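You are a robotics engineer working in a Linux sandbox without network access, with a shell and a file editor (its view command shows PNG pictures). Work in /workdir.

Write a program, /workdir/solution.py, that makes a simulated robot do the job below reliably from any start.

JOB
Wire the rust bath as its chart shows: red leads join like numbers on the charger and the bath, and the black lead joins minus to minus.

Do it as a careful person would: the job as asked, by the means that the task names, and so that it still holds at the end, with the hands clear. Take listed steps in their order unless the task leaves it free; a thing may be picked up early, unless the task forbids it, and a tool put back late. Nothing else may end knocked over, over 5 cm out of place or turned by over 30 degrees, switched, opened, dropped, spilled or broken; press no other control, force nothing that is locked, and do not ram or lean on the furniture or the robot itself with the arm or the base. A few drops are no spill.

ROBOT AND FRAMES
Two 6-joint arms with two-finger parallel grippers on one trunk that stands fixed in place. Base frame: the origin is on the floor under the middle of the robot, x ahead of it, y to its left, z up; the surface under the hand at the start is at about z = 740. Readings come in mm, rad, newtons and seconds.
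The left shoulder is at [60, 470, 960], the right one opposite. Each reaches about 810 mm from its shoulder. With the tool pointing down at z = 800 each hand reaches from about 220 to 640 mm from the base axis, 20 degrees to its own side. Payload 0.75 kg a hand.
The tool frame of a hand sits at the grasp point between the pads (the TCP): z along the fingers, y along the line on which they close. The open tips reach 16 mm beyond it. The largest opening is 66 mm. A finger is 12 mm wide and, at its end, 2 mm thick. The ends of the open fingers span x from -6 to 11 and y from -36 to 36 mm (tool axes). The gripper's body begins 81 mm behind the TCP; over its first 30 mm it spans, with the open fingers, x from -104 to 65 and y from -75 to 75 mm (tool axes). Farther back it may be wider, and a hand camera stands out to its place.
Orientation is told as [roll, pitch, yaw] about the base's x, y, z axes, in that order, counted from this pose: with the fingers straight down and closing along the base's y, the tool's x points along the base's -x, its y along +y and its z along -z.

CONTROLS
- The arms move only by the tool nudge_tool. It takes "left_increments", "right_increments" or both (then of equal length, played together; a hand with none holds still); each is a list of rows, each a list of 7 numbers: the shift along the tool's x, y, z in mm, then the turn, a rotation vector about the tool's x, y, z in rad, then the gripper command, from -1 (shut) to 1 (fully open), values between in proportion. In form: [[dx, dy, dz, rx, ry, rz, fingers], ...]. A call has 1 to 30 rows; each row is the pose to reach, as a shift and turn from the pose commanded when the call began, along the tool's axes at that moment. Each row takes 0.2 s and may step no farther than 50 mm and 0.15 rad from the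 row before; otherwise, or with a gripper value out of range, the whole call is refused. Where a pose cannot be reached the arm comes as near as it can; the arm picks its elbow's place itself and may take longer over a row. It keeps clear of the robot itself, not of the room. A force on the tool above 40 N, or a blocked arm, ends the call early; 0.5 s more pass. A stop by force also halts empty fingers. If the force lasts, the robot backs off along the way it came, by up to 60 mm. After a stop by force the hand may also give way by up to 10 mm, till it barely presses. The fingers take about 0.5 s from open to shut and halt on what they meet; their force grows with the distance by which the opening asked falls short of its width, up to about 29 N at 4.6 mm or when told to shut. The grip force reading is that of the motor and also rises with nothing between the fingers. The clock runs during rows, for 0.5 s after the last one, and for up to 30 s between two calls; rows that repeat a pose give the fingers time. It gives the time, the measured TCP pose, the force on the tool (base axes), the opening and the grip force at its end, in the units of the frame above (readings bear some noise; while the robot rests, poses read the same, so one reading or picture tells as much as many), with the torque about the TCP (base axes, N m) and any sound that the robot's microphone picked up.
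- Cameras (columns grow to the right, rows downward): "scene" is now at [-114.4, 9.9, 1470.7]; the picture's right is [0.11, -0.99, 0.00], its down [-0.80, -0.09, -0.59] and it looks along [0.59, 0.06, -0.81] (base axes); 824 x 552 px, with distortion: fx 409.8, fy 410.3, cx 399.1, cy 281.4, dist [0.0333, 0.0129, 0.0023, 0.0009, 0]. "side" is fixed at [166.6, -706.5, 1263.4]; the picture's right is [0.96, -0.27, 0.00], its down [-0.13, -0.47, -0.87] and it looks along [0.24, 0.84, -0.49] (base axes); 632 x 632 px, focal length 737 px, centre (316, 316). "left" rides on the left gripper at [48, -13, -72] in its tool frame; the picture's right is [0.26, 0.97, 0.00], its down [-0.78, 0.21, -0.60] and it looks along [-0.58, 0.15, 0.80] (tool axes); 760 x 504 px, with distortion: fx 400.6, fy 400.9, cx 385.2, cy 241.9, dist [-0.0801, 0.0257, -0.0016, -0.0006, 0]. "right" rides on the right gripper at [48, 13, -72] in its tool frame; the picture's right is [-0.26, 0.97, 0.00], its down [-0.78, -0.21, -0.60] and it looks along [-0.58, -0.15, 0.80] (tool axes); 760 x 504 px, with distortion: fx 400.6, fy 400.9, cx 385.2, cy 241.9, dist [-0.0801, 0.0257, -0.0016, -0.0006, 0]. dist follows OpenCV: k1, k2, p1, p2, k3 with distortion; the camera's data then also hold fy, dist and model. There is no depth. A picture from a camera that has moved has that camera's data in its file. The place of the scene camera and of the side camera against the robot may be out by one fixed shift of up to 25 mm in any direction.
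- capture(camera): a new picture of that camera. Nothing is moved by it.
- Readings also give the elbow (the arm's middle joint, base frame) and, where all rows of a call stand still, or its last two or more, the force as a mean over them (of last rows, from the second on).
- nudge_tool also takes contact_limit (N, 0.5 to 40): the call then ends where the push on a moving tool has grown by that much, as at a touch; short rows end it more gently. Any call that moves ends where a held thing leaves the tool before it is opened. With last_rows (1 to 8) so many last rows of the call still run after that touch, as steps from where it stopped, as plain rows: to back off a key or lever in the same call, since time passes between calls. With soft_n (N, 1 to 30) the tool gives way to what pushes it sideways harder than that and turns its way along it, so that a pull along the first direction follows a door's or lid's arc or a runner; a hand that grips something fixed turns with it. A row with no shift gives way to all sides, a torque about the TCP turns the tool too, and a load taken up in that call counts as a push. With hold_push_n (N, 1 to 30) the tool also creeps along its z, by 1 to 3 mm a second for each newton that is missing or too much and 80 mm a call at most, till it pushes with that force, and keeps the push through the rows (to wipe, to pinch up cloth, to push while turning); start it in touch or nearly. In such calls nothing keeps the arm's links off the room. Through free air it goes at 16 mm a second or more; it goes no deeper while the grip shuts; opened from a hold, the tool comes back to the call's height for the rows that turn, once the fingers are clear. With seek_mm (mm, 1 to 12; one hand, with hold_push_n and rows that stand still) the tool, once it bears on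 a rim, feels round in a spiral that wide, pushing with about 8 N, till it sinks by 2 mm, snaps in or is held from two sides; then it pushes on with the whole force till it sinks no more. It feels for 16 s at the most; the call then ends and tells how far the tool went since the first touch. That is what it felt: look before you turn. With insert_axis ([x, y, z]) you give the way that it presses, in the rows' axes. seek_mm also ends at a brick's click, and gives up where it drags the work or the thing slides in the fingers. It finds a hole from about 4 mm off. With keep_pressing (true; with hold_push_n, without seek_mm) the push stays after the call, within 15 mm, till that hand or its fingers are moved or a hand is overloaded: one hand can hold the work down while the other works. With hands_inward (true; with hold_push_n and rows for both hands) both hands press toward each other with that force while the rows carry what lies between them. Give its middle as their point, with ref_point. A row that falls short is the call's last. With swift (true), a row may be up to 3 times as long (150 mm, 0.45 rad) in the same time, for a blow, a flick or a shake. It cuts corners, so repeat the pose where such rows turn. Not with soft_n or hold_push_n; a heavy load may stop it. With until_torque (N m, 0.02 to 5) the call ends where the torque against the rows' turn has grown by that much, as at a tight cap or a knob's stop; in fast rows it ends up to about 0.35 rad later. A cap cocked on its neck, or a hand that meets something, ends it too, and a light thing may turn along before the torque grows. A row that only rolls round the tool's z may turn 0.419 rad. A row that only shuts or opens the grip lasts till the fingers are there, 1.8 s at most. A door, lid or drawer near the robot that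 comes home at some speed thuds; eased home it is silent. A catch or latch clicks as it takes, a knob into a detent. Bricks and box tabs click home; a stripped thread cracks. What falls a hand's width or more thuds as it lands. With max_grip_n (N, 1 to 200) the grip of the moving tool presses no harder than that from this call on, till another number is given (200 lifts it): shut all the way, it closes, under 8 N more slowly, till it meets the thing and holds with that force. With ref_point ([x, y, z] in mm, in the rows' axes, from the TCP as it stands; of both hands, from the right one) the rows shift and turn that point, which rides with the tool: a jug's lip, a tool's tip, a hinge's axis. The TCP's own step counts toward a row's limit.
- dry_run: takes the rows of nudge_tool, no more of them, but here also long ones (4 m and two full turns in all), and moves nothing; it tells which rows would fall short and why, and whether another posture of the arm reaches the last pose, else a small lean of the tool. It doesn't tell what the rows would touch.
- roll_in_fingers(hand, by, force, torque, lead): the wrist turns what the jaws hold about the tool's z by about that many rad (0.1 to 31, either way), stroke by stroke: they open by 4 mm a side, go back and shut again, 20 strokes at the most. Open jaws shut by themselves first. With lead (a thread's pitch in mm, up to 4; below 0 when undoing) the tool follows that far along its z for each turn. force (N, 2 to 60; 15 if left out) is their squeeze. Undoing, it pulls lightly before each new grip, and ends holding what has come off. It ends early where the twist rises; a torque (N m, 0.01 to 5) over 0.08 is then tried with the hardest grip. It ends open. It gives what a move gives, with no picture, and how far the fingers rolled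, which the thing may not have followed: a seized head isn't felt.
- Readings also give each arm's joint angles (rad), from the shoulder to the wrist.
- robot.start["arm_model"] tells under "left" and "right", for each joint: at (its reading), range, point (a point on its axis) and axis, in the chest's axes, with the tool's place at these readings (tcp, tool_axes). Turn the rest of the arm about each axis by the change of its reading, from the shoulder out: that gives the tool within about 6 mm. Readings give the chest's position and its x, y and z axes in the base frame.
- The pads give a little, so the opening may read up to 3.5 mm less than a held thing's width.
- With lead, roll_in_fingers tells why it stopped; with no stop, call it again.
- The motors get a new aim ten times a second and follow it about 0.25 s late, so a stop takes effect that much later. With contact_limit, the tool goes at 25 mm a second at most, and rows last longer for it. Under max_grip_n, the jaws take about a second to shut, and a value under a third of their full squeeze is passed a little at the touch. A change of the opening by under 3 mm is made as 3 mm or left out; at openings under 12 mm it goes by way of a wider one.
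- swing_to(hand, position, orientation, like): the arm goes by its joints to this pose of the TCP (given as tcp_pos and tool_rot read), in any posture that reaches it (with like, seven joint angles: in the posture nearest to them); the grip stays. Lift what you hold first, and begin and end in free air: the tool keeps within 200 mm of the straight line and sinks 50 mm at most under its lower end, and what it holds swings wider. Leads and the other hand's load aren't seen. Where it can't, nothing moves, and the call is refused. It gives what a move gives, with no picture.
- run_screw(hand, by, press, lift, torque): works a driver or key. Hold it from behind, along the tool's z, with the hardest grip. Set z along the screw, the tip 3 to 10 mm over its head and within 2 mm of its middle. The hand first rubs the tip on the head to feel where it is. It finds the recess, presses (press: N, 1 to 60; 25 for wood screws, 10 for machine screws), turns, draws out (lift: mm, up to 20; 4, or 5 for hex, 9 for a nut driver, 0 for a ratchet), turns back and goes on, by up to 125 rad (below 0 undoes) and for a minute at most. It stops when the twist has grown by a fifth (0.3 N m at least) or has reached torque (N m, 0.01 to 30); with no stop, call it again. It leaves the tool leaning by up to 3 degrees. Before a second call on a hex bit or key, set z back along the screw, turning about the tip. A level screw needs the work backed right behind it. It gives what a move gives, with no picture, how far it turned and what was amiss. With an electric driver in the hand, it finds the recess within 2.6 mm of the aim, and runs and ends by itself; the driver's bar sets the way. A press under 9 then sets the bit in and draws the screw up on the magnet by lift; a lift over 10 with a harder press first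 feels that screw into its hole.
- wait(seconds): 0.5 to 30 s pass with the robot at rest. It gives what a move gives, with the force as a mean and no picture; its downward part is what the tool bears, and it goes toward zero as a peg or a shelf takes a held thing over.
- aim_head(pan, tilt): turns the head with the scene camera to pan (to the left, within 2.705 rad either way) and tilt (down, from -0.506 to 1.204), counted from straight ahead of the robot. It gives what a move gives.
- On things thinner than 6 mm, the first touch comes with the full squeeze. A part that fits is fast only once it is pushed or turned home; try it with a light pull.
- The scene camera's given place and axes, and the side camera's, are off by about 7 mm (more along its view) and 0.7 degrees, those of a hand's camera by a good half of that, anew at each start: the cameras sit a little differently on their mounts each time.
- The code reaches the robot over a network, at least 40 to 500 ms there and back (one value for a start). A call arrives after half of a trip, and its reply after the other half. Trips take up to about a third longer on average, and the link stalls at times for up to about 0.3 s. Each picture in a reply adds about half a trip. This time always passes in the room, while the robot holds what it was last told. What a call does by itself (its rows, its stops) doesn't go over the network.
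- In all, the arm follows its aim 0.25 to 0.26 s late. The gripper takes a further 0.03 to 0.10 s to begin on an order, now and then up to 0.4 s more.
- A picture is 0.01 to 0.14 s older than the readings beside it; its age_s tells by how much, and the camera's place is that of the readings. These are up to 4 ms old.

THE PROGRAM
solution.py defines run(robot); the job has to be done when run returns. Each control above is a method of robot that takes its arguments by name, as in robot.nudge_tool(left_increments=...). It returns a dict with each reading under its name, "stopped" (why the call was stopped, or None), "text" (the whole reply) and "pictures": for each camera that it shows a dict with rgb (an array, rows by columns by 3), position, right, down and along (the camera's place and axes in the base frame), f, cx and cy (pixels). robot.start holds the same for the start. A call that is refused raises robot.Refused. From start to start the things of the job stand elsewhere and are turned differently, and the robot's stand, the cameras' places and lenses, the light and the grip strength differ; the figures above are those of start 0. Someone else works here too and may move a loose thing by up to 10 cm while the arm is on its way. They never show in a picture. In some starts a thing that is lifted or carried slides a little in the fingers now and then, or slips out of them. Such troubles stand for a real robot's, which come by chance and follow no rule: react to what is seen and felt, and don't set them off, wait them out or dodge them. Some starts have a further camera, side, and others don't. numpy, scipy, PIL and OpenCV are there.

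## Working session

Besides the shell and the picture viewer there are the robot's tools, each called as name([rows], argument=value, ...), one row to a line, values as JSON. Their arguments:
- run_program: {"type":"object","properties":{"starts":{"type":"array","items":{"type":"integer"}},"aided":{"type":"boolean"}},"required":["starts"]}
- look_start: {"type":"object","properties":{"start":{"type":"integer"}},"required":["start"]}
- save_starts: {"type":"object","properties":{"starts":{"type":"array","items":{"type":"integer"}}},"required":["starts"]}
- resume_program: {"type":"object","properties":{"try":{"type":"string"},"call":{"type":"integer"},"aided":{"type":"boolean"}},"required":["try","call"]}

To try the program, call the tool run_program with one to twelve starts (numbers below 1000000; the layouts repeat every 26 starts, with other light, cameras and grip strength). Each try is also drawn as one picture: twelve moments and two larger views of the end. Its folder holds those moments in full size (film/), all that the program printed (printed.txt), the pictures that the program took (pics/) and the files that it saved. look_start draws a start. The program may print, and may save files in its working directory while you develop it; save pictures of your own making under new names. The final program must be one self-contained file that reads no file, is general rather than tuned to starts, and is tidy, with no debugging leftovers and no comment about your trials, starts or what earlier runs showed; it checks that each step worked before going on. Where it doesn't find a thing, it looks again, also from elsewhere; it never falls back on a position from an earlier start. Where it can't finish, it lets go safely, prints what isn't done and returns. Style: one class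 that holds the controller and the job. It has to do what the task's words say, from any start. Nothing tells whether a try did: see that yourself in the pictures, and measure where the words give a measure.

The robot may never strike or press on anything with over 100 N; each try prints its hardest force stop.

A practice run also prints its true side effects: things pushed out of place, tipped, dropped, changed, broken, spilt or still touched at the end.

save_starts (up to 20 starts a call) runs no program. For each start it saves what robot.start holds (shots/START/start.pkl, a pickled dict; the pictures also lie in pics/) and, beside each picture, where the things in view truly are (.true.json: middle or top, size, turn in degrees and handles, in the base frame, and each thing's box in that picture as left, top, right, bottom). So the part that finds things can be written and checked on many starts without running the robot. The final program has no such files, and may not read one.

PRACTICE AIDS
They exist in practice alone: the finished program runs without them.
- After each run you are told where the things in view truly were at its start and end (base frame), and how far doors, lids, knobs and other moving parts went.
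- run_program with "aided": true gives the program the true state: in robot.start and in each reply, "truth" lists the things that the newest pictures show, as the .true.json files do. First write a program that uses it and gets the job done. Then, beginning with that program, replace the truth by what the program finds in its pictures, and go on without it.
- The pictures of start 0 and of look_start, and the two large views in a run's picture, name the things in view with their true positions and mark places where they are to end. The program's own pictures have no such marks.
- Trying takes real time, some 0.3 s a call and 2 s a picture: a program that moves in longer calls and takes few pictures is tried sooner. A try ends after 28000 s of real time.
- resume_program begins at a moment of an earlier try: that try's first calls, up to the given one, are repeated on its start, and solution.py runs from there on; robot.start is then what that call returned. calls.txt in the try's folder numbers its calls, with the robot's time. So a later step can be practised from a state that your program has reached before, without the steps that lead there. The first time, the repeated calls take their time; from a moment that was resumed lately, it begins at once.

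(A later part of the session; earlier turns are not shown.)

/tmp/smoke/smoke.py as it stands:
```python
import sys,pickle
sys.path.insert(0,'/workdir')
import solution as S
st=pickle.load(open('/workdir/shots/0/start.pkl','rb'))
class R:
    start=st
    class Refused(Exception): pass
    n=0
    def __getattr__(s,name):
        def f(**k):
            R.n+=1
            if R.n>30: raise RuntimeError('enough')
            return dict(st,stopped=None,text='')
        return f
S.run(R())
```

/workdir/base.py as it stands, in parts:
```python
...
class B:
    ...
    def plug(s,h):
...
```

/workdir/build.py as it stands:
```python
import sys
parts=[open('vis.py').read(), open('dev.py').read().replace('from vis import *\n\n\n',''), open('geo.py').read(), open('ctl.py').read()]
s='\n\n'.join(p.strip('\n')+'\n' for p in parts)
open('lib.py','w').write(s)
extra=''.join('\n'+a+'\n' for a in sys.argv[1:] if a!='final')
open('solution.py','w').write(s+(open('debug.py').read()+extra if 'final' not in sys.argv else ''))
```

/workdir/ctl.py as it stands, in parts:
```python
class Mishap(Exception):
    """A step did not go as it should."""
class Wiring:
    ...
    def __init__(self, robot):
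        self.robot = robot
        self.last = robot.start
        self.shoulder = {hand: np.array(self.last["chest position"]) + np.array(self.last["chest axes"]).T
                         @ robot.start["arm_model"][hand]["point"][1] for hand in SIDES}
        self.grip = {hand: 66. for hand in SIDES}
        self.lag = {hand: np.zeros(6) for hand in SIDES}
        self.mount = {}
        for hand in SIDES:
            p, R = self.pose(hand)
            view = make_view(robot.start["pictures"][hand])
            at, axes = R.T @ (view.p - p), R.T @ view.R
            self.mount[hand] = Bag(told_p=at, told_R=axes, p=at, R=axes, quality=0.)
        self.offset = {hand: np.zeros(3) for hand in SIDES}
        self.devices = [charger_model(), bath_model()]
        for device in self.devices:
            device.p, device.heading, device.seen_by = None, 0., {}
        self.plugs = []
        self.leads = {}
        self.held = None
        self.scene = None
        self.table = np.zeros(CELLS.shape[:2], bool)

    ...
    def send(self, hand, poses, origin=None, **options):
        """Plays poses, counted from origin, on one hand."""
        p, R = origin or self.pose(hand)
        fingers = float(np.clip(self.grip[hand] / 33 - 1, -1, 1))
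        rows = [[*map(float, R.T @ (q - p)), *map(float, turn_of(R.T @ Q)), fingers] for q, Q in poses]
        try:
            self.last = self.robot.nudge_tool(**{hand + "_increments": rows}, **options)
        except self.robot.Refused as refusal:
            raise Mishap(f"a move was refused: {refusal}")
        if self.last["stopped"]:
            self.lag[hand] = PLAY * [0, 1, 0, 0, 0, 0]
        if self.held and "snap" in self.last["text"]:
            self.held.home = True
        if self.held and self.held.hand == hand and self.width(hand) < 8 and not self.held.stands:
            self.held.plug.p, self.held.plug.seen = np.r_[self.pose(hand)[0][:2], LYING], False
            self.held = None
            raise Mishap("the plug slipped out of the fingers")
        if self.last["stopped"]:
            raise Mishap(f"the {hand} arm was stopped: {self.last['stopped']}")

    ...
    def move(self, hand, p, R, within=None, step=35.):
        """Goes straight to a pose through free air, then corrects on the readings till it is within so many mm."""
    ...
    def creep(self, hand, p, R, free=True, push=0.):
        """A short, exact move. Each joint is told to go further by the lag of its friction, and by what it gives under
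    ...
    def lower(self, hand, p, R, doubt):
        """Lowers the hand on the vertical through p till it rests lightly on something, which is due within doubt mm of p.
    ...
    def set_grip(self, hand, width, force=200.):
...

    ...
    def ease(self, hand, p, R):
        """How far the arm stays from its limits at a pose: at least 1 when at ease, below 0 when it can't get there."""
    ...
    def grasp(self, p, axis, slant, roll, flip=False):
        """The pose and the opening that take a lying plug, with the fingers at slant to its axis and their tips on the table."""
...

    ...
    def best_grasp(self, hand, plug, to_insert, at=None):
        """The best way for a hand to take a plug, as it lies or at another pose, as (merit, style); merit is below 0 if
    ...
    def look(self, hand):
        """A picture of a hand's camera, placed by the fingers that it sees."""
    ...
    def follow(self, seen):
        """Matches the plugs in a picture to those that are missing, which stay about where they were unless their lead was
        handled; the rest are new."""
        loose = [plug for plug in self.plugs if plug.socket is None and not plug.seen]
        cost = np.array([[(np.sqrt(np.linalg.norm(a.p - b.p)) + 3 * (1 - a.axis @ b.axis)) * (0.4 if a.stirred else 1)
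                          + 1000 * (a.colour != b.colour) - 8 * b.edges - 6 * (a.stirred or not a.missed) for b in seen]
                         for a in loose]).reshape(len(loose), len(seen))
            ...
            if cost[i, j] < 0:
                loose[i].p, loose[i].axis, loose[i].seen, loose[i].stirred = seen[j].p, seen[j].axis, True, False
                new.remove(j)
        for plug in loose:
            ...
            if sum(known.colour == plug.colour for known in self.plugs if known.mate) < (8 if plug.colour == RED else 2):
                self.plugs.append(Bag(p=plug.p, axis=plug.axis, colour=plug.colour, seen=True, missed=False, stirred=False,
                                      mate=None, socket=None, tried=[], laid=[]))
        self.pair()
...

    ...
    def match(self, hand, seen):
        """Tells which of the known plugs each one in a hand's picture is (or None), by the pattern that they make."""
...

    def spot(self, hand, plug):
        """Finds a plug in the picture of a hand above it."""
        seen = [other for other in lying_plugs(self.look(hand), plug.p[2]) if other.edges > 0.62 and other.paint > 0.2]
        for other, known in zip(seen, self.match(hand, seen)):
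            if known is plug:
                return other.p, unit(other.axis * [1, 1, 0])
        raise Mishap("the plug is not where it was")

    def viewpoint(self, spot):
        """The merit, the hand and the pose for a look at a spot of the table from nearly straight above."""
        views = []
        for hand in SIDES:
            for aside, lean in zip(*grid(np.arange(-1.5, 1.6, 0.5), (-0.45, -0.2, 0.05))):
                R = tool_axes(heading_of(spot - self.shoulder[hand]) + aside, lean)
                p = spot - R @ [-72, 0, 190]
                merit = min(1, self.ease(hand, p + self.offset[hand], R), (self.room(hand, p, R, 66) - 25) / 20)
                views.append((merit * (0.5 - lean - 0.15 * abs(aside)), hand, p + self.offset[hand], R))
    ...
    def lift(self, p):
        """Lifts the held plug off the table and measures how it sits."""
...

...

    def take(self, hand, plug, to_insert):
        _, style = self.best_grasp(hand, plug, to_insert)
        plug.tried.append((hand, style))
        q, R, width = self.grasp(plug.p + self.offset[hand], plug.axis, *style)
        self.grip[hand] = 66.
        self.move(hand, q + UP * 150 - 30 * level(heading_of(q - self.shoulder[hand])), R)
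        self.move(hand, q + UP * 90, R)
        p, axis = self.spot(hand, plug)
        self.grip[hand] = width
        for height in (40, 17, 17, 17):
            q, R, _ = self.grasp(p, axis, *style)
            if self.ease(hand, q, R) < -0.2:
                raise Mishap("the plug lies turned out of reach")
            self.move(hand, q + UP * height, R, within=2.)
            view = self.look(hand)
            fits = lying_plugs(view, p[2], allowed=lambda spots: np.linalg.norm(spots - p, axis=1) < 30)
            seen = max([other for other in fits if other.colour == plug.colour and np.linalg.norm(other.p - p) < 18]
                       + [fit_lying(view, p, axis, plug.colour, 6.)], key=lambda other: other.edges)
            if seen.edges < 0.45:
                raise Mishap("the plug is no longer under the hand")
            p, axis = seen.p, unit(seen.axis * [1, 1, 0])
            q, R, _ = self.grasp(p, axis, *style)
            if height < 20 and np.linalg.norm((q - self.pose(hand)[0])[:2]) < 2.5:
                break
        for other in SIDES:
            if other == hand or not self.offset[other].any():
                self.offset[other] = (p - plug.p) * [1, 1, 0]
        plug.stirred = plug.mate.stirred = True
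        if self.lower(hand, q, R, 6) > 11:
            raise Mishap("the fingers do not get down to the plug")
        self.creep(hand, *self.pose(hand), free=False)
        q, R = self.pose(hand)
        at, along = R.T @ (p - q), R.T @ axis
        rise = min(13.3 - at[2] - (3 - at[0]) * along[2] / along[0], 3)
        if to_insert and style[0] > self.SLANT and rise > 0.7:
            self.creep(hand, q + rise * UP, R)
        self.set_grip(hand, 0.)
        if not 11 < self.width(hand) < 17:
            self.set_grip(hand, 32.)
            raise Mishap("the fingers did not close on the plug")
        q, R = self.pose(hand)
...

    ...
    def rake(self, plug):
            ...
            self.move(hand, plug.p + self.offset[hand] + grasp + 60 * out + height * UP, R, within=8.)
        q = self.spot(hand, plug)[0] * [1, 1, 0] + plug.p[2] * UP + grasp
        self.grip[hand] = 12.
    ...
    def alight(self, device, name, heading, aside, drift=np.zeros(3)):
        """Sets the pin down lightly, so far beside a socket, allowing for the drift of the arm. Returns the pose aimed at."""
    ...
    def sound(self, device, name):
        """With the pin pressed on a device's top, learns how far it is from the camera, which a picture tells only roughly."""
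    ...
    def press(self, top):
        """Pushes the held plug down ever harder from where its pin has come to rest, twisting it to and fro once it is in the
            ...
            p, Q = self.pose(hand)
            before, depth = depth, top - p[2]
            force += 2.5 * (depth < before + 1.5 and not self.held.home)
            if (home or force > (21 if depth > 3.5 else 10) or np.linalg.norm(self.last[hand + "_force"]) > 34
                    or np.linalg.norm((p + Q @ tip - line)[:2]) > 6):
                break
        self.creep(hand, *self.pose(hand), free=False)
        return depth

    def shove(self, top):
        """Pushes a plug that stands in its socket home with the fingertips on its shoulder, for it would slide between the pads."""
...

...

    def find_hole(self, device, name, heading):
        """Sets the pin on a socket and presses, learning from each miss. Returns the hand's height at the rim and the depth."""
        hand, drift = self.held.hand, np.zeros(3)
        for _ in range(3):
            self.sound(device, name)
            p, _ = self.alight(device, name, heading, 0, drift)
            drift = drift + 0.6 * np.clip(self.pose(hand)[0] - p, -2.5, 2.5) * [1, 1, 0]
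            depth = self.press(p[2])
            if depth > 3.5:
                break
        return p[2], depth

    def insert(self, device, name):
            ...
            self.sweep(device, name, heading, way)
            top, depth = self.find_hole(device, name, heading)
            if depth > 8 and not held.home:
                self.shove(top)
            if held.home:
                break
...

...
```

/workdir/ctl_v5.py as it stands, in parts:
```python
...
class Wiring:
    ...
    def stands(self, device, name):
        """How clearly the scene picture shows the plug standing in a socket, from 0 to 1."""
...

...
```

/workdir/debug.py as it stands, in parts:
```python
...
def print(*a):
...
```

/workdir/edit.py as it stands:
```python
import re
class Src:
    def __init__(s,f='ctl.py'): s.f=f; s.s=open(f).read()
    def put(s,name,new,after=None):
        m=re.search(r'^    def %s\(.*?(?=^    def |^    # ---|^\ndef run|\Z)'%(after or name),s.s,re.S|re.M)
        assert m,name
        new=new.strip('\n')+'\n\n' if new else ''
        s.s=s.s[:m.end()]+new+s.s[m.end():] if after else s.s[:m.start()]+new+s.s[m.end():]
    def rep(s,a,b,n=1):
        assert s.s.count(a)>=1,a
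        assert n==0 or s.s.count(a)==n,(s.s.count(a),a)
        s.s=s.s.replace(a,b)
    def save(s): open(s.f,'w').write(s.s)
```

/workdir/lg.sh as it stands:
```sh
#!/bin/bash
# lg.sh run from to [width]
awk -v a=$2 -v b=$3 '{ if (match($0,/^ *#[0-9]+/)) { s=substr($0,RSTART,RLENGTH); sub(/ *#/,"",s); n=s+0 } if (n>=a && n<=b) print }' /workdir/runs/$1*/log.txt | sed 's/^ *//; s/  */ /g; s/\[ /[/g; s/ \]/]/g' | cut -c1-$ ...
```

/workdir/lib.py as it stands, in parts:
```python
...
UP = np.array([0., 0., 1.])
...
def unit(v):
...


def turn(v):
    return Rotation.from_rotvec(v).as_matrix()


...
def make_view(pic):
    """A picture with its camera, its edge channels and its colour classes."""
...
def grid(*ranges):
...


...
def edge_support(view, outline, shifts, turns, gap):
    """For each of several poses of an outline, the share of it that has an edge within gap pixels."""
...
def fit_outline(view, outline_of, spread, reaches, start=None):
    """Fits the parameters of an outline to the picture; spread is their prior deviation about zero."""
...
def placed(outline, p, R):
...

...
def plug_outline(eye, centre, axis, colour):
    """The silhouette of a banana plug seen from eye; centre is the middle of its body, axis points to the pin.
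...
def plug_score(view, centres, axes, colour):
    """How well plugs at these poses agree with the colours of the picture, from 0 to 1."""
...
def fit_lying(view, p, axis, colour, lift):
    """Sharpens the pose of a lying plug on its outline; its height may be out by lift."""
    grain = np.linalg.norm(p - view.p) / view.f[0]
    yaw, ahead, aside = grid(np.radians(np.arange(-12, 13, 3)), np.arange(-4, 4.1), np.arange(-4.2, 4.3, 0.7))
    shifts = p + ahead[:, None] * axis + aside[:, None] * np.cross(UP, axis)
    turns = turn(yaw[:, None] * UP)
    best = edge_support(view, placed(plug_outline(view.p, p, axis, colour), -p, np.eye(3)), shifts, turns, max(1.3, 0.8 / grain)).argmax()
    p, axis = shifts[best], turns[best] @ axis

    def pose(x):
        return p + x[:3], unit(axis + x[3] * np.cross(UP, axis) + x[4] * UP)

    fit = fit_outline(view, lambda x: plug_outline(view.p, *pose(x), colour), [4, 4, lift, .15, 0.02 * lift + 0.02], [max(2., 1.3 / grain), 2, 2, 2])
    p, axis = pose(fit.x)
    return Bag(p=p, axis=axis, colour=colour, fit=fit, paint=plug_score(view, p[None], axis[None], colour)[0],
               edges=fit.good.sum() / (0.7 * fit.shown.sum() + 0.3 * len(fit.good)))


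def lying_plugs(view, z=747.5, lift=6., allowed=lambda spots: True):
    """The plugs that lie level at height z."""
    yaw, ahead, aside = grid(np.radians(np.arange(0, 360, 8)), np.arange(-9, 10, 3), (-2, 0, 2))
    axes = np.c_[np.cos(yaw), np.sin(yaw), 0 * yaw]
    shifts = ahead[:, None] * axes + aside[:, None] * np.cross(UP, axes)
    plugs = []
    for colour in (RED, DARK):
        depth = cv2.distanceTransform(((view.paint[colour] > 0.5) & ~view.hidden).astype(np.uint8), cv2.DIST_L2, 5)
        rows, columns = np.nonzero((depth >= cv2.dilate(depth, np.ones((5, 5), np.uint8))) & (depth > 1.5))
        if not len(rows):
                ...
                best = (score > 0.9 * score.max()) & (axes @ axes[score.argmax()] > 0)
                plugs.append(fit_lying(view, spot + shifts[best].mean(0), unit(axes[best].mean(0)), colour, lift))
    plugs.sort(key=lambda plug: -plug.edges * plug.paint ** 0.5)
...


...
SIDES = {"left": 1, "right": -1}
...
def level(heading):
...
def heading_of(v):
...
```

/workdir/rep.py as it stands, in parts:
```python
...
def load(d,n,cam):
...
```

```bash
cd /workdir && python3 - <<'EOF'
import cv2,numpy as np
L=[('030_start6',7),('030_start6',471),('030_start7',219),('030_start7',259),('030_start20',319),('030_start20',343)]
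import glob
ims=[]
for r,n in L:
    f=[x for k in (n,n-1,n+1) for x in glob.glob('runs/%s/o%03d.jpg'%(r,k))][0]
    im=cv2.resize(cv2.imread(f),(640,424)); cv2.putText(im,'%s %d'%(r,n),(4,14),0,.5,(0,255,255),1); ims.append(im)
cv2.imwrite('v/a.png',np.vstack([np.hstack(ims[i:i+2]) for i in (0,2,4)]))
EOF
./lg.sh 030_start6 1 8 200; ./lg.sh 030_start20 312 320 250
```

```text
#1 t2 l 7 m[300. 430. 1030.] -> [303.6 429.8 1031.1] F [3. 0. 2.] w 66.0 
#2 t4 r 7 m[300. -430. 1030.] -> [303.7 -429.9 1029.9] F [2. 2. 1.] w 66.0 
#4 pic scene 
dev charger [567.2 113.5 820.] [0. -0.1 -0.2] d [47.2 63.5 -0.] score 0.79 [24, 24, 26, 24, 21]
dev bath [578.9 -130.2 846.1] [-0.1 -0.1 -2.4] d [58.9 -180.2 0.1] score 0.67 [26, 29, 23, 29, 30]
plugs R[263 -281 747]96/96 R[314 -309 748]93/97 R[443 -304 747]91/97 R[381 -298 747]92/96 K[347 -295 747]89/97 R[464 231 747]89/94 R[304 226 747]89/86 K[350 240 747]81/88 R[270 254 748]83/86 R[384 237
plugs 
= stands loose ['plugR[263. -281.]', 'plugR[314. -309.]', 'plugR[443. -304.]', 'plugR[381. -298.]', 'plugK[347. -295.]', 'plugR[464. 231.]', 'plugR[304. 226.]', 'plugK[350. 240.]', 'plugR[270. 254.]',
advance charger minus
choose_plug charger minus
= plugK[350. 240.]
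take left plugK[350. 240.] True
#5 t11 l 14 m[326.6 255.6 905.] -> [323. 258.4 905.] F [-3. 3. 0.] w 66.0 
#6 t13 l 6 c[350. 236.8 845.] -> [349.1 236.3 845.] F [-3. 2. 1.] w 66.0 
spot left plugK[350. 240.]
#7 pic left true [352.0, 246.0, 747.0] tilt 90 yaw -180.0
plugs R[440 235 746]100/100 R[360 249 743]94/100 R[280 247 742]40/80 K[326 255 739]19/77 R[362 -190 748]17/56
!! the plug is not where it was
!! the plug is not where it was
!! the plug is not where it was
mishap: the plug is not where it was
recover
survey
#8 t16 l 4 m[349.1 236.3 950.] -> [350.8 235.9 935.1] F [-1. 0. -3.] w 66.0 
#312 t459 r 3 -> [368.8 -14.1 757.7] F [2. -2. 6.] w 29.3 {'max_grip_n': 200.0} 
#313 t461 r 7 c[368.8 -14.1 817.7] -> [367.5 -17.2 809.8] F [-1. -0. -2.] w 29.5 
survey
#314 t463 r 5 m[367.5 -17.2 950.] -> [368. -16.3 951.1] F [-0. -0. -1.] w 29.5 
#315 t467 r 15 m[300. -430. 1030.] -> [300.6 -428.8 1035.9] F [3. 1. 2.] w 65.5 
#316 pic scene 
dev charger [593.9 293.4 820.] [0. -0.1 -0.1] d [-0.1 0. 0.1] score 0.74 [25, 24, 24, 17, 15]
dev bath [574.5 44. 846.5] [0. -0.1 0.] d [-0. 0.2 0.1] score 0.60 [24, 24, 21, 24, 24]
the plug is out of socket minus of the charger
plugs R[296 -98 747]76/96 R[384 -20 748]71/90 R[432 447 747]65/92 R[345 -112 747]70/85 R[505 -124 747]57/80 R[336 423 747]50/77 R[281 437 747]47/74 K[382 -67 747]69/56 K[662 -82 748]27/64 K[580 -579 748]19/49
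plugs R[580 257 827]39/66 K[662 219 828]36/47 R[576 219 827]26/48
= stands c4:1.00 loose ['plugR[296. -98.]', 'plugR[345. -112.]', 'plugK[397. -112.]?', 'plugR[281. 437.]', 'plugR[505. -124.]', 'plugR[384. -20.]', 'plugR[336. 423.]', 'plugK[382. -67.]', 'plugR[432. 447.]']
advance charger minus
choose_plug charger minus
= plugK[382. -67.]
shift plugK[382. -67.] left
take right plugK[382. -67.] False
#317 t476 r 15 m[346.2 -104.6 905.] -> [347.3 -111.9 904.9] F [-2. -4. -1.] w 65.5 
#318 t478 r 6 c[364.7 -81. 845.] -> [364. -79.3 845.8] F [-2. -4. -0.] w 65.5 
spot right plugK[382. -67.]
#319 pic right true [368.0, -90.0, 748.0] tilt 90 yaw 14.0
plugs R[372 -35 744]100/98 K[373 -89 741]77/95 R[493 -140 750]24/70
!! the plug is not where it was
!! the plug is not where it was
!! the plug is not where it was
!! the plug is not where it was
mishap: the plug is not where it was
recover
survey
#320 t480 r 3 m[364. -79.3 950.] -> [363.1 -79.1 929.5] F [0. -0. -2.] w 65.5 
```

View /workdir/v/a.png

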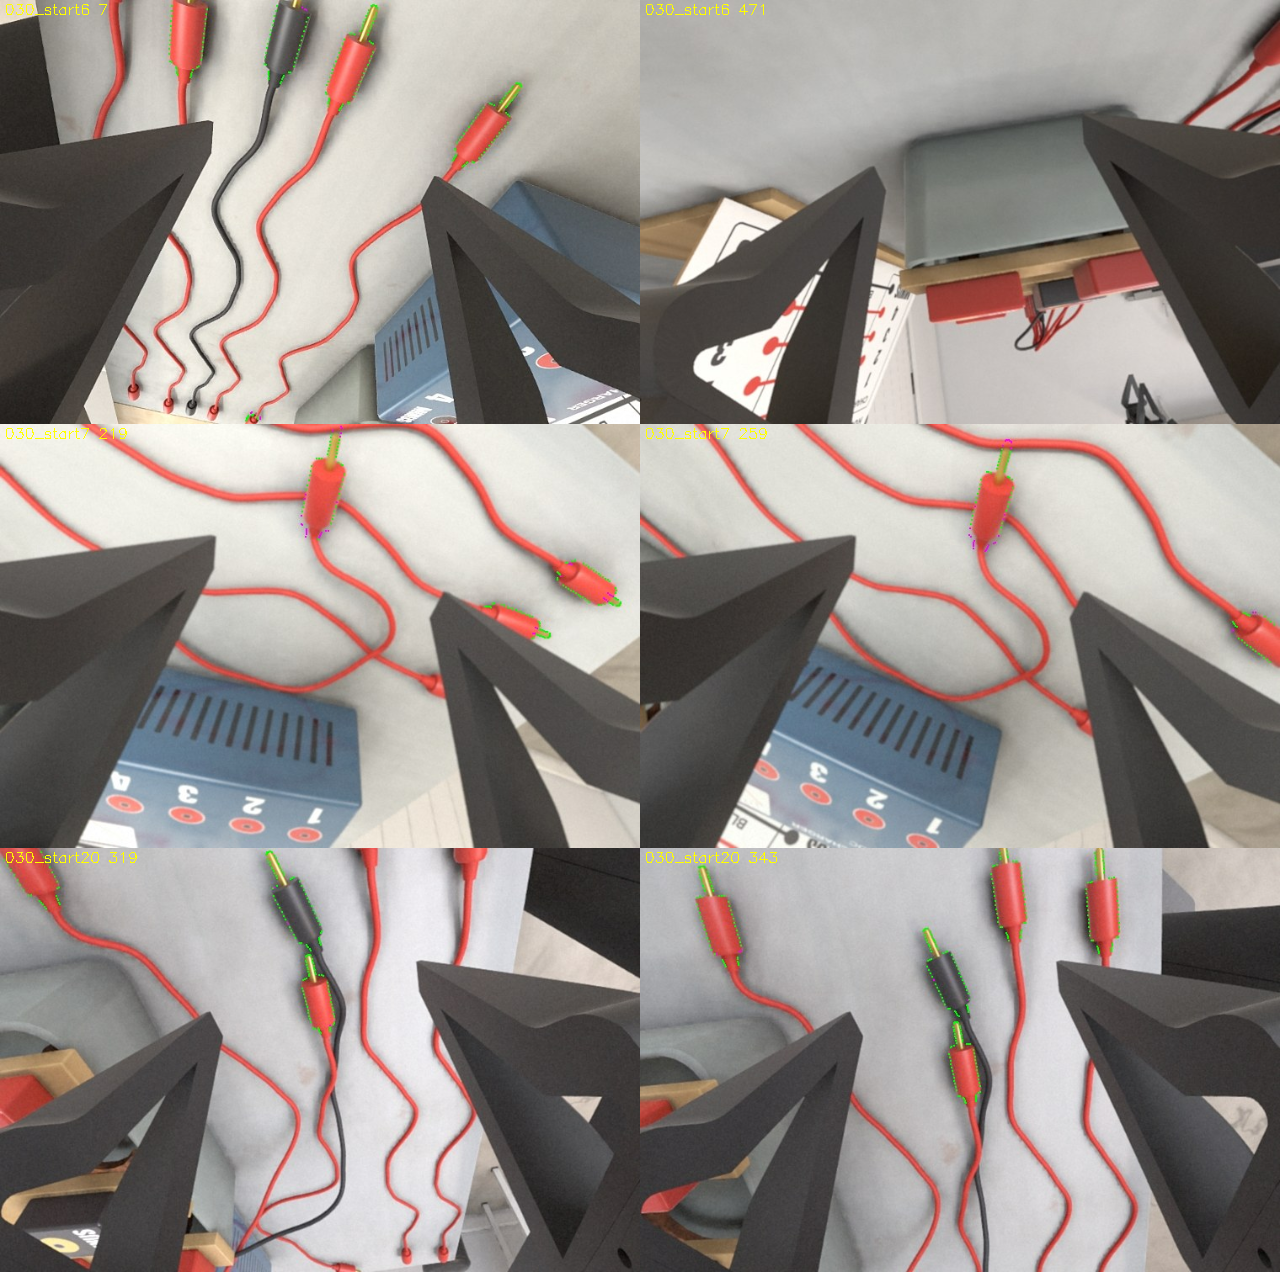

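```bash
cd /workdir && cat > ed6.py <<'EOF'
from edit import Src
s=Src('ctl.py')
s.put('spot','''
    def spot(self, hand, plug):
        """Finds a plug in the picture of a hand above it."""
        seen = [other for other in lying_plugs(self.look(hand), plug.p[2]) if other.edges > 0.5 and other.paint > 0.15]
        matches = self.match(hand, seen)
        for other, known in zip(seen, matches):
            if known is plug:
                return other
        for other, known in zip(seen, matches):
            at = np.r_[(other.p - self.offset[hand])[:2], plug.p[2]]
            if known is None and other.colour == plug.colour and other.edges > 0.62 and np.linalg.norm(at - plug.p) < 50:
                plug.p, plug.axis, plug.sure = at, flat(other.axis), True
                raise Mishap("the plug lies otherwise than it seemed")
        plug.sure = False
        raise Mishap("the plug is not where it was")
''')
s.rep('''                loose[i].p, loose[i].axis, loose[i].seen, loose[i].stirred = seen[j].p, seen[j].axis, True, False
''','''                plug, fit = loose[i], seen[j]
                plug.sure &= not plug.stirred and fit.edges < 0.8 and np.linalg.norm(plug.p - fit.p) < 50
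                if not plug.sure:
                    plug.p, plug.axis = fit.p, flat(fit.axis)
                plug.seen, plug.stirred = True, False
''')
s.rep('''axis=plug.axis, colour=plug.colour, seen=True, missed=False, stirred=False,
                                      mate''','''axis=flat(plug.axis), colour=plug.colour, seen=True, missed=False, stirred=False,
                                      sure=False, mate''')
s.put('take','''
    def take(self, hand, plug, to_insert):
        _, style = self.best_grasp(hand, plug, to_insert)
        plug.tried.append((hand, style))
        q, R, width = self.grasp(plug.p + self.offset[hand], plug.axis, *style)
        self.grip[hand] = 66.
        self.move(hand, q + UP * 150 - 30 * level(heading_of(q - self.shoulder[hand])), R)
        self.move(hand, q + UP * 90 + 30 * (style[0] - self.SLANT) * flat(R[:, 0]), R)
        seen = self.spot(hand, plug)
        self.grip[hand] = width
        for height in (40, 17, 17, 17):
            q, R, _ = self.grasp(seen.p, flat(seen.axis), *style)
            if self.ease(hand, q, R) < -0.2:
                raise Mishap("the plug lies turned out of reach")
            self.move(hand, q + UP * height, R, within=2.)
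            view = self.look(hand)
            fits = lying_plugs(view, seen.p[2], allowed=lambda spots: np.linalg.norm(spots - seen.p, axis=1) < 30)
            fits = [fit for fit in fits if fit.colour == plug.colour and np.linalg.norm(fit.p - seen.p) < 18 and fit.axis @ seen.axis > 0.7]
            seen = max(fits + [fit_lying(view, seen.p, flat(seen.axis), plug.colour, 6.)], key=lambda fit: fit.edges)
            if seen.edges < 0.45:
                raise Mishap("the plug is no longer under the hand")
            q, R, _ = self.grasp(seen.p, flat(seen.axis), *style)
            if height < 20 and np.linalg.norm((q - self.pose(hand)[0])[:2]) < 2.5:
                break
        for other in SIDES:
            if other == hand or not self.offset[other].any():
                self.offset[other] = (seen.p - plug.p) * [1, 1, 0]
        plug.stirred = plug.mate.stirred = True
        if self.lower(hand, q, R, 6) > 11:
            raise Mishap("the fingers do not get down to the plug")
        self.creep(hand, *self.pose(hand), free=False)
        q, R = self.pose(hand)
        p, axis = R.T @ (seen.p - q), R.T @ seen.axis
        rise = min(13.3 - p[2] - (3 - p[0]) * axis[2] / axis[0], 3)
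        if to_insert and style[0] > self.SLANT and rise > 0.7:
            self.creep(hand, q + rise * UP, R)
        self.set_grip(hand, 0.)
        if not 11 < self.width(hand) < 17:
            self.set_grip(hand, 32.)
            raise Mishap("the fingers did not close on the plug")
        q, R = self.pose(hand)
        self.held = Bag(hand=hand, plug=plug, p=R.T @ (seen.p - q) * [1, 0, 1], axis=unit(axis * [1, 0, 1]), style=style, stands=None, home=False)
        self.lift(q + UP * 85 - 15 * flat(seen.axis))
        plug.tried = []
''')
s.rep("self.spot(hand, plug)[0] * [1, 1, 0]","self.spot(hand, plug).p * [1, 1, 0]")
s.rep('''            before, depth = depth, top - p[2]
            force += 2.5 * (depth < before + 1.5 and not self.held.home)
            if (home or force > (21 if depth > 3.5 else 10) or np.linalg.norm(self.last[hand + "_force"]) > 34
                    or np.linalg.norm((p + Q @ tip - line)[:2]) > 6):
                break
''','''            before, depth = depth, top - p[2]
            force += 2.5 * (depth < before + 1.5 and not self.held.home)
            if depth > 8:
                self.held.stands = (np.r_[(line - R @ tip)[:2], top - 11.5], R)
            if (home or force > (21 if depth > 3.5 else 10) or np.linalg.norm(self.last[hand + "_force"]) > 34
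                    or np.linalg.norm((p + Q @ tip - line)[:2]) > 6 or depth > 19):
                break
''')
s.rep('''    def shove(self, top):''','''    def shove(self):''')
s.rep('''        p, R = self.pose(hand)
        held.stands = (np.r_[p[:2], top - 11.5], R)
        self.set_grip(hand, 22.)
        self.move(hand, held.stands[0] + R''','''        p, R = held.stands
        self.set_grip(hand, 22.)
        self.move(hand, p + R''')
s.put('find_hole','''
    def find_hole(self, device, name, heading):
        """Sets the pin on a socket and presses it in, learning from each miss."""
        hand, drift = self.held.hand, np.zeros(3)
        for _ in range(3):
            self.sound(device, name)
            p, _ = self.alight(device, name, heading, 0, drift)
            drift = drift + 0.6 * np.clip(self.pose(hand)[0] - p, -2.5, 2.5) * [1, 1, 0]
            if self.press(p[2]) > 3.5:
                return
''')
s.rep('''            top, depth = self.find_hole(device, name, heading)
            if depth > 8 and not held.home:
                self.shove(top)
''','''            self.find_hole(device, name, heading)
            if held.stands and not held.home:
                self.shove()
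''')
s.rep("self.width(hand) < 8 and not self.held.stands","self.width(hand) < 8 and not (self.held.stands or self.held.home)")
s.save()
v=Src('vis.py')
v.rep('''    yaw, ahead, aside = grid(np.radians(np.arange(-12, 13, 3)), np.arange(-4, 4.1), np.arange(-4.2, 4.3, 0.7))
    shifts = p + ahead[:, None] * axis + aside[:, None] * np.cross(UP, axis)
    turns = turn(yaw[:, None] * UP)
    best = edge_support(view, placed(plug_outline(view.p, p, axis, colour), -p, np.eye(3)), shifts, turns, max(1.3, 0.8 / grain)).argmax()
    p, axis = shifts[best], turns[best] @ axis

    def pose(x):
        return p + x[:3], unit(axis + x[3] * np.cross(UP, axis) + x[4] * UP)

    fit = fit_outline(view, lambda x: plug_outline(view.p, *pose(x), colour), [4, 4, lift, .15, 0.02 * lift + 0.02], [max(2., 1.3 / grain), 2, 2, 2])
    p, axis = pose(fit.x)
    return Bag(p=p, axis=axis, colour=colour, fit=fit, paint=plug_score(view, p[None], axis[None], colour)[0],
               edges=fit.good.sum() / (0.7 * fit.shown.sum() + 0.3 * len(fit.good)))
''','''    yaw, ahead, aside = grid(np.radians(np.arange(-12, 13, 3)), np.arange(-4, 4.1), np.arange(-4.2, 4.3, 0.7))
    shifts = p + ahead[:, None] * flat(axis) + aside[:, None] * np.cross(UP, flat(axis))
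    turns = turn(yaw[:, None] * UP)
    best = edge_support(view, placed(plug_outline(view.p, p, axis, colour), -p, np.eye(3)), shifts, turns, max(1.3, 0.8 / grain)).argmax()
    p, axis = shifts[best], turns[best] @ axis

    def pose(x):
        return p + x[:3], unit(axis + x[3] * np.cross(UP, axis) + x[4] * UP)

    fit = fit_outline(view, lambda x: plug_outline(view.p, *pose(x), colour), [4, 4, lift, .15, 0.02 * lift + 0.02], [max(2., 1.3 / grain), 2, 2, 2])
    p, axis = pose(fit.x)
    return Bag(p=p, axis=axis, colour=colour, fit=fit, paint=plug_score(view, p[None], axis[None], colour)[0],
               edges=fit.good.sum() / (0.7 * fit.shown.sum() + 0.3 * len(fit.good)))


def fit_resting(view, p, axis, colour, lift):
    """Like fit_lying, but a plug that is seen from close by may also lie tilted across a cord."""
    best = fit_lying(view, p, flat(axis), colour, lift)
    if lift > 1 and 0.3 < best.edges < 0.8:
        sight = (view.p - p) / (view.p - p)[2]
        tilted = [fit_lying(view, p + rise * sight, unit(flat(axis) + tilt * UP), colour, lift) for tilt in (-0.4, 0.4) for rise in (0, 7)]
        best = max([best] + [fit for fit in tilted if fit.edges > best.edges + 0.1], key=lambda fit: fit.edges)
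    return best
''')
v.rep("plugs.append(fit_lying(view, spot + shifts[best].mean(0), unit(axes[best].mean(0)), colour, lift))","plugs.append(fit_resting(view, spot + shifts[best].mean(0), axes[best].mean(0), colour, lift))")
v.rep('''def turn(v):''','''def flat(v):
    return unit(v * np.array([1, 1, 0]))


def turn(v):''')
v.save()
s=Src('ctl.py'); s.rep("fit_lying(view, seen.p, flat(seen.axis), plug.colour, 6.)","fit_resting(view, seen.p, seen.axis, plug.colour, 6.)"); s.save()
t=Src('t8.py'); t.rep("stirred=False,","stirred=False,sure=False,"); t.save()
EOF
python3 ed6.py && python3 build.py && cat > t16.py <<'EOF'
from lib import *
import json,sys,time
np.set_printoptions(precision=1,suppress=True,linewidth=200)
for n in (253,263,273,283,293):
    j=json.load(open('runs/030_start7/pics/%03d_left.json'%n)); j['rgb']=cv2.imread('runs/030_start7/pics/%03d_left.png'%n)[...,::-1].copy()
    v=make_view(j); t=time.time()
    print(n,[(p.p,round(np.degrees(np.arcsin(p.axis[2]))),round(p.edges*100),round(p.paint*100)) for p in lying_plugs(v) if p.edges>.45],round(time.time()-t,1))
EOF
python3 t16.py; cd /tmp/smoke && python3 smoke.py 2>&1 | tail -2
```

```text
253 [(array([329.3, 211.9, 752.8]), 23, 82, 89), (array([305.8, 371.2, 749.9]), 1, 82, 58), (array([347.4, 354. , 746.4]), 2, 63, 69), (array([695.9, 365.2, 747.1]), 0, 46, 19)] 2.5
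263 [(array([330.3, 212.5, 752. ]), 26, 80, 92), (array([306.4, 373.6, 749.1]), 1, 78, 57), (array([415. , 356.6, 747.9]), 2, 69, 55), (array([348.3, 355.6, 746.5]), 1, 61, 41), (array([696.9, 370.4, 747.5]), 3, 48, 29), (array([704. , 299.7, 747. ]), 2, 48, 24)] 3.1
273 [(array([328.2, 211.8, 751.2]), 23, 82, 85), (array([304.8, 370.1, 749.5]), 0, 83, 54), (array([679.1, 345.2, 747.5]), 3, 48, 27)] 1.7
283 [(array([331. , 212.4, 754.3]), 25, 86, 79), (array([416.2, 358.2, 747.9]), 1, 87, 71), (array([306.9, 376.9, 748. ]), 1, 73, 50), (array([349. , 357.2, 746.4]), 2, 62, 40), (array([703.6, 391. , 747.5]), -2, 50, 26), (array([710.4, 318.1, 747.6]), 0, 49, 26), (array([717.4, 241.5, 747. ]), 2, 46, 27)] 2.3
293 [(array([326.5, 210.7, 752.2]), 24, 84, 77), (array([303.6, 366.1, 749.9]), 0, 65, 32)] 1.5
RuntimeError: enough
```

```bash
cd /workdir && python3 - <<'EOF'
from edit import Src
v=Src('vis.py'); v.rep("if lift > 1 and 0.3 < best.edges < 0.8:","if np.linalg.norm(p - view.p) < 260 and 0.3 < best.edges < 0.8:"); v.save()
EOF
python3 build.py 'LIMIT=6' && (cd /tmp/smoke && python3 smoke.py 2>&1 | tail -1); cat > chk.py <<'EOF'
import ast,builtins,sys
src=open(sys.argv[1] if len(sys.argv)>1 else 'lib.py').read(); T=ast.parse(src)
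stored={n.id for n in ast.walk(T) if isinstance(n,ast.Name) and isinstance(n.ctx,ast.Store)}|{n.name for n in ast.walk(T) if isinstance(n,(ast.FunctionDef,ast.ClassDef))}|{a.asname or a.name for n in ast.walk(T) if isinstance(n,(ast.Import,ast.ImportFrom)) for a in n.names}
glob={n.name for n in T.body if isinstance(n,(ast.FunctionDef,ast.ClassDef))}|{m.id for n in T.body if isinstance(n,ast.Assign) for m in ast.walk(n) if isinstance(m,ast.Name) and isinstance(m.ctx,ast.Store)}|{a.asname or a.name for n in T.body if isinstance(n,(ast.Import,ast.ImportFrom)) for a in n.names}
funcs=[n for n in T.body if isinstance(n,ast.FunctionDef)]+[m for n in T.body if isinstance(n,ast.ClassDef) for m in n.body if isinstance(m,ast.FunctionDef)]
for f in funcs:
    loc={n.id for n in ast.walk(f) if isinstance(n,ast.Name) and isinstance(n.ctx,ast.Store)}|{a.arg for n in ast.walk(f) if isinstance(n,ast.arguments) for a in n.args+n.kwonlyargs+[x for x in (n.vararg,n.kwarg) if x]}|{n.name for n in ast.walk(f) if isinstance(n,(ast.FunctionDef,ast.ExceptHandler))}
    used={n.id for n in ast.walk(f) if isinstance(n,ast.Name) and isinstance(n.ctx,ast.Load)}
    for u in used-loc-glob-set(dir(builtins)): print('undefined',f.name,u)
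    for u in loc-used-{f.name,'_','self',None}: print('unused',f.name,u)
attrs={n.attr for n in ast.walk(T) if isinstance(n,ast.Attribute)}|{n.id for n in ast.walk(T) if isinstance(n,ast.Name) and isinstance(n.ctx,ast.Load)}
for g in (glob|{f.name for f in funcs})-attrs-{'__init__'}: print('never used',g)
have={f.name for f in funcs}|{n.attr for n in ast.walk(T) if isinstance(n,ast.Attribute) and isinstance(n.ctx,ast.Store)}|stored
for n in ast.walk(T):
    if isinstance(n,ast.Attribute) and isinstance(n.value,ast.Name) and n.value.id=='self' and n.attr not in have: print('no attr',n.attr)
EOF
python3 chk.py
```

```text
never used GREEN
```

```bash
cd /tmp/smoke && python3 smoke.py 2>&1 | tail -4; tail -3 log.txt | cut -c1-200
```

```text
    if R.n>30: raise RuntimeError('enough')
               ^^^^^^^^^^^^^^^^^^^^^^^^^^^^
RuntimeError: enough

               ^^^^^^^^^^^^^^^^^^^^^^^^^^^^
RuntimeError: enough
```

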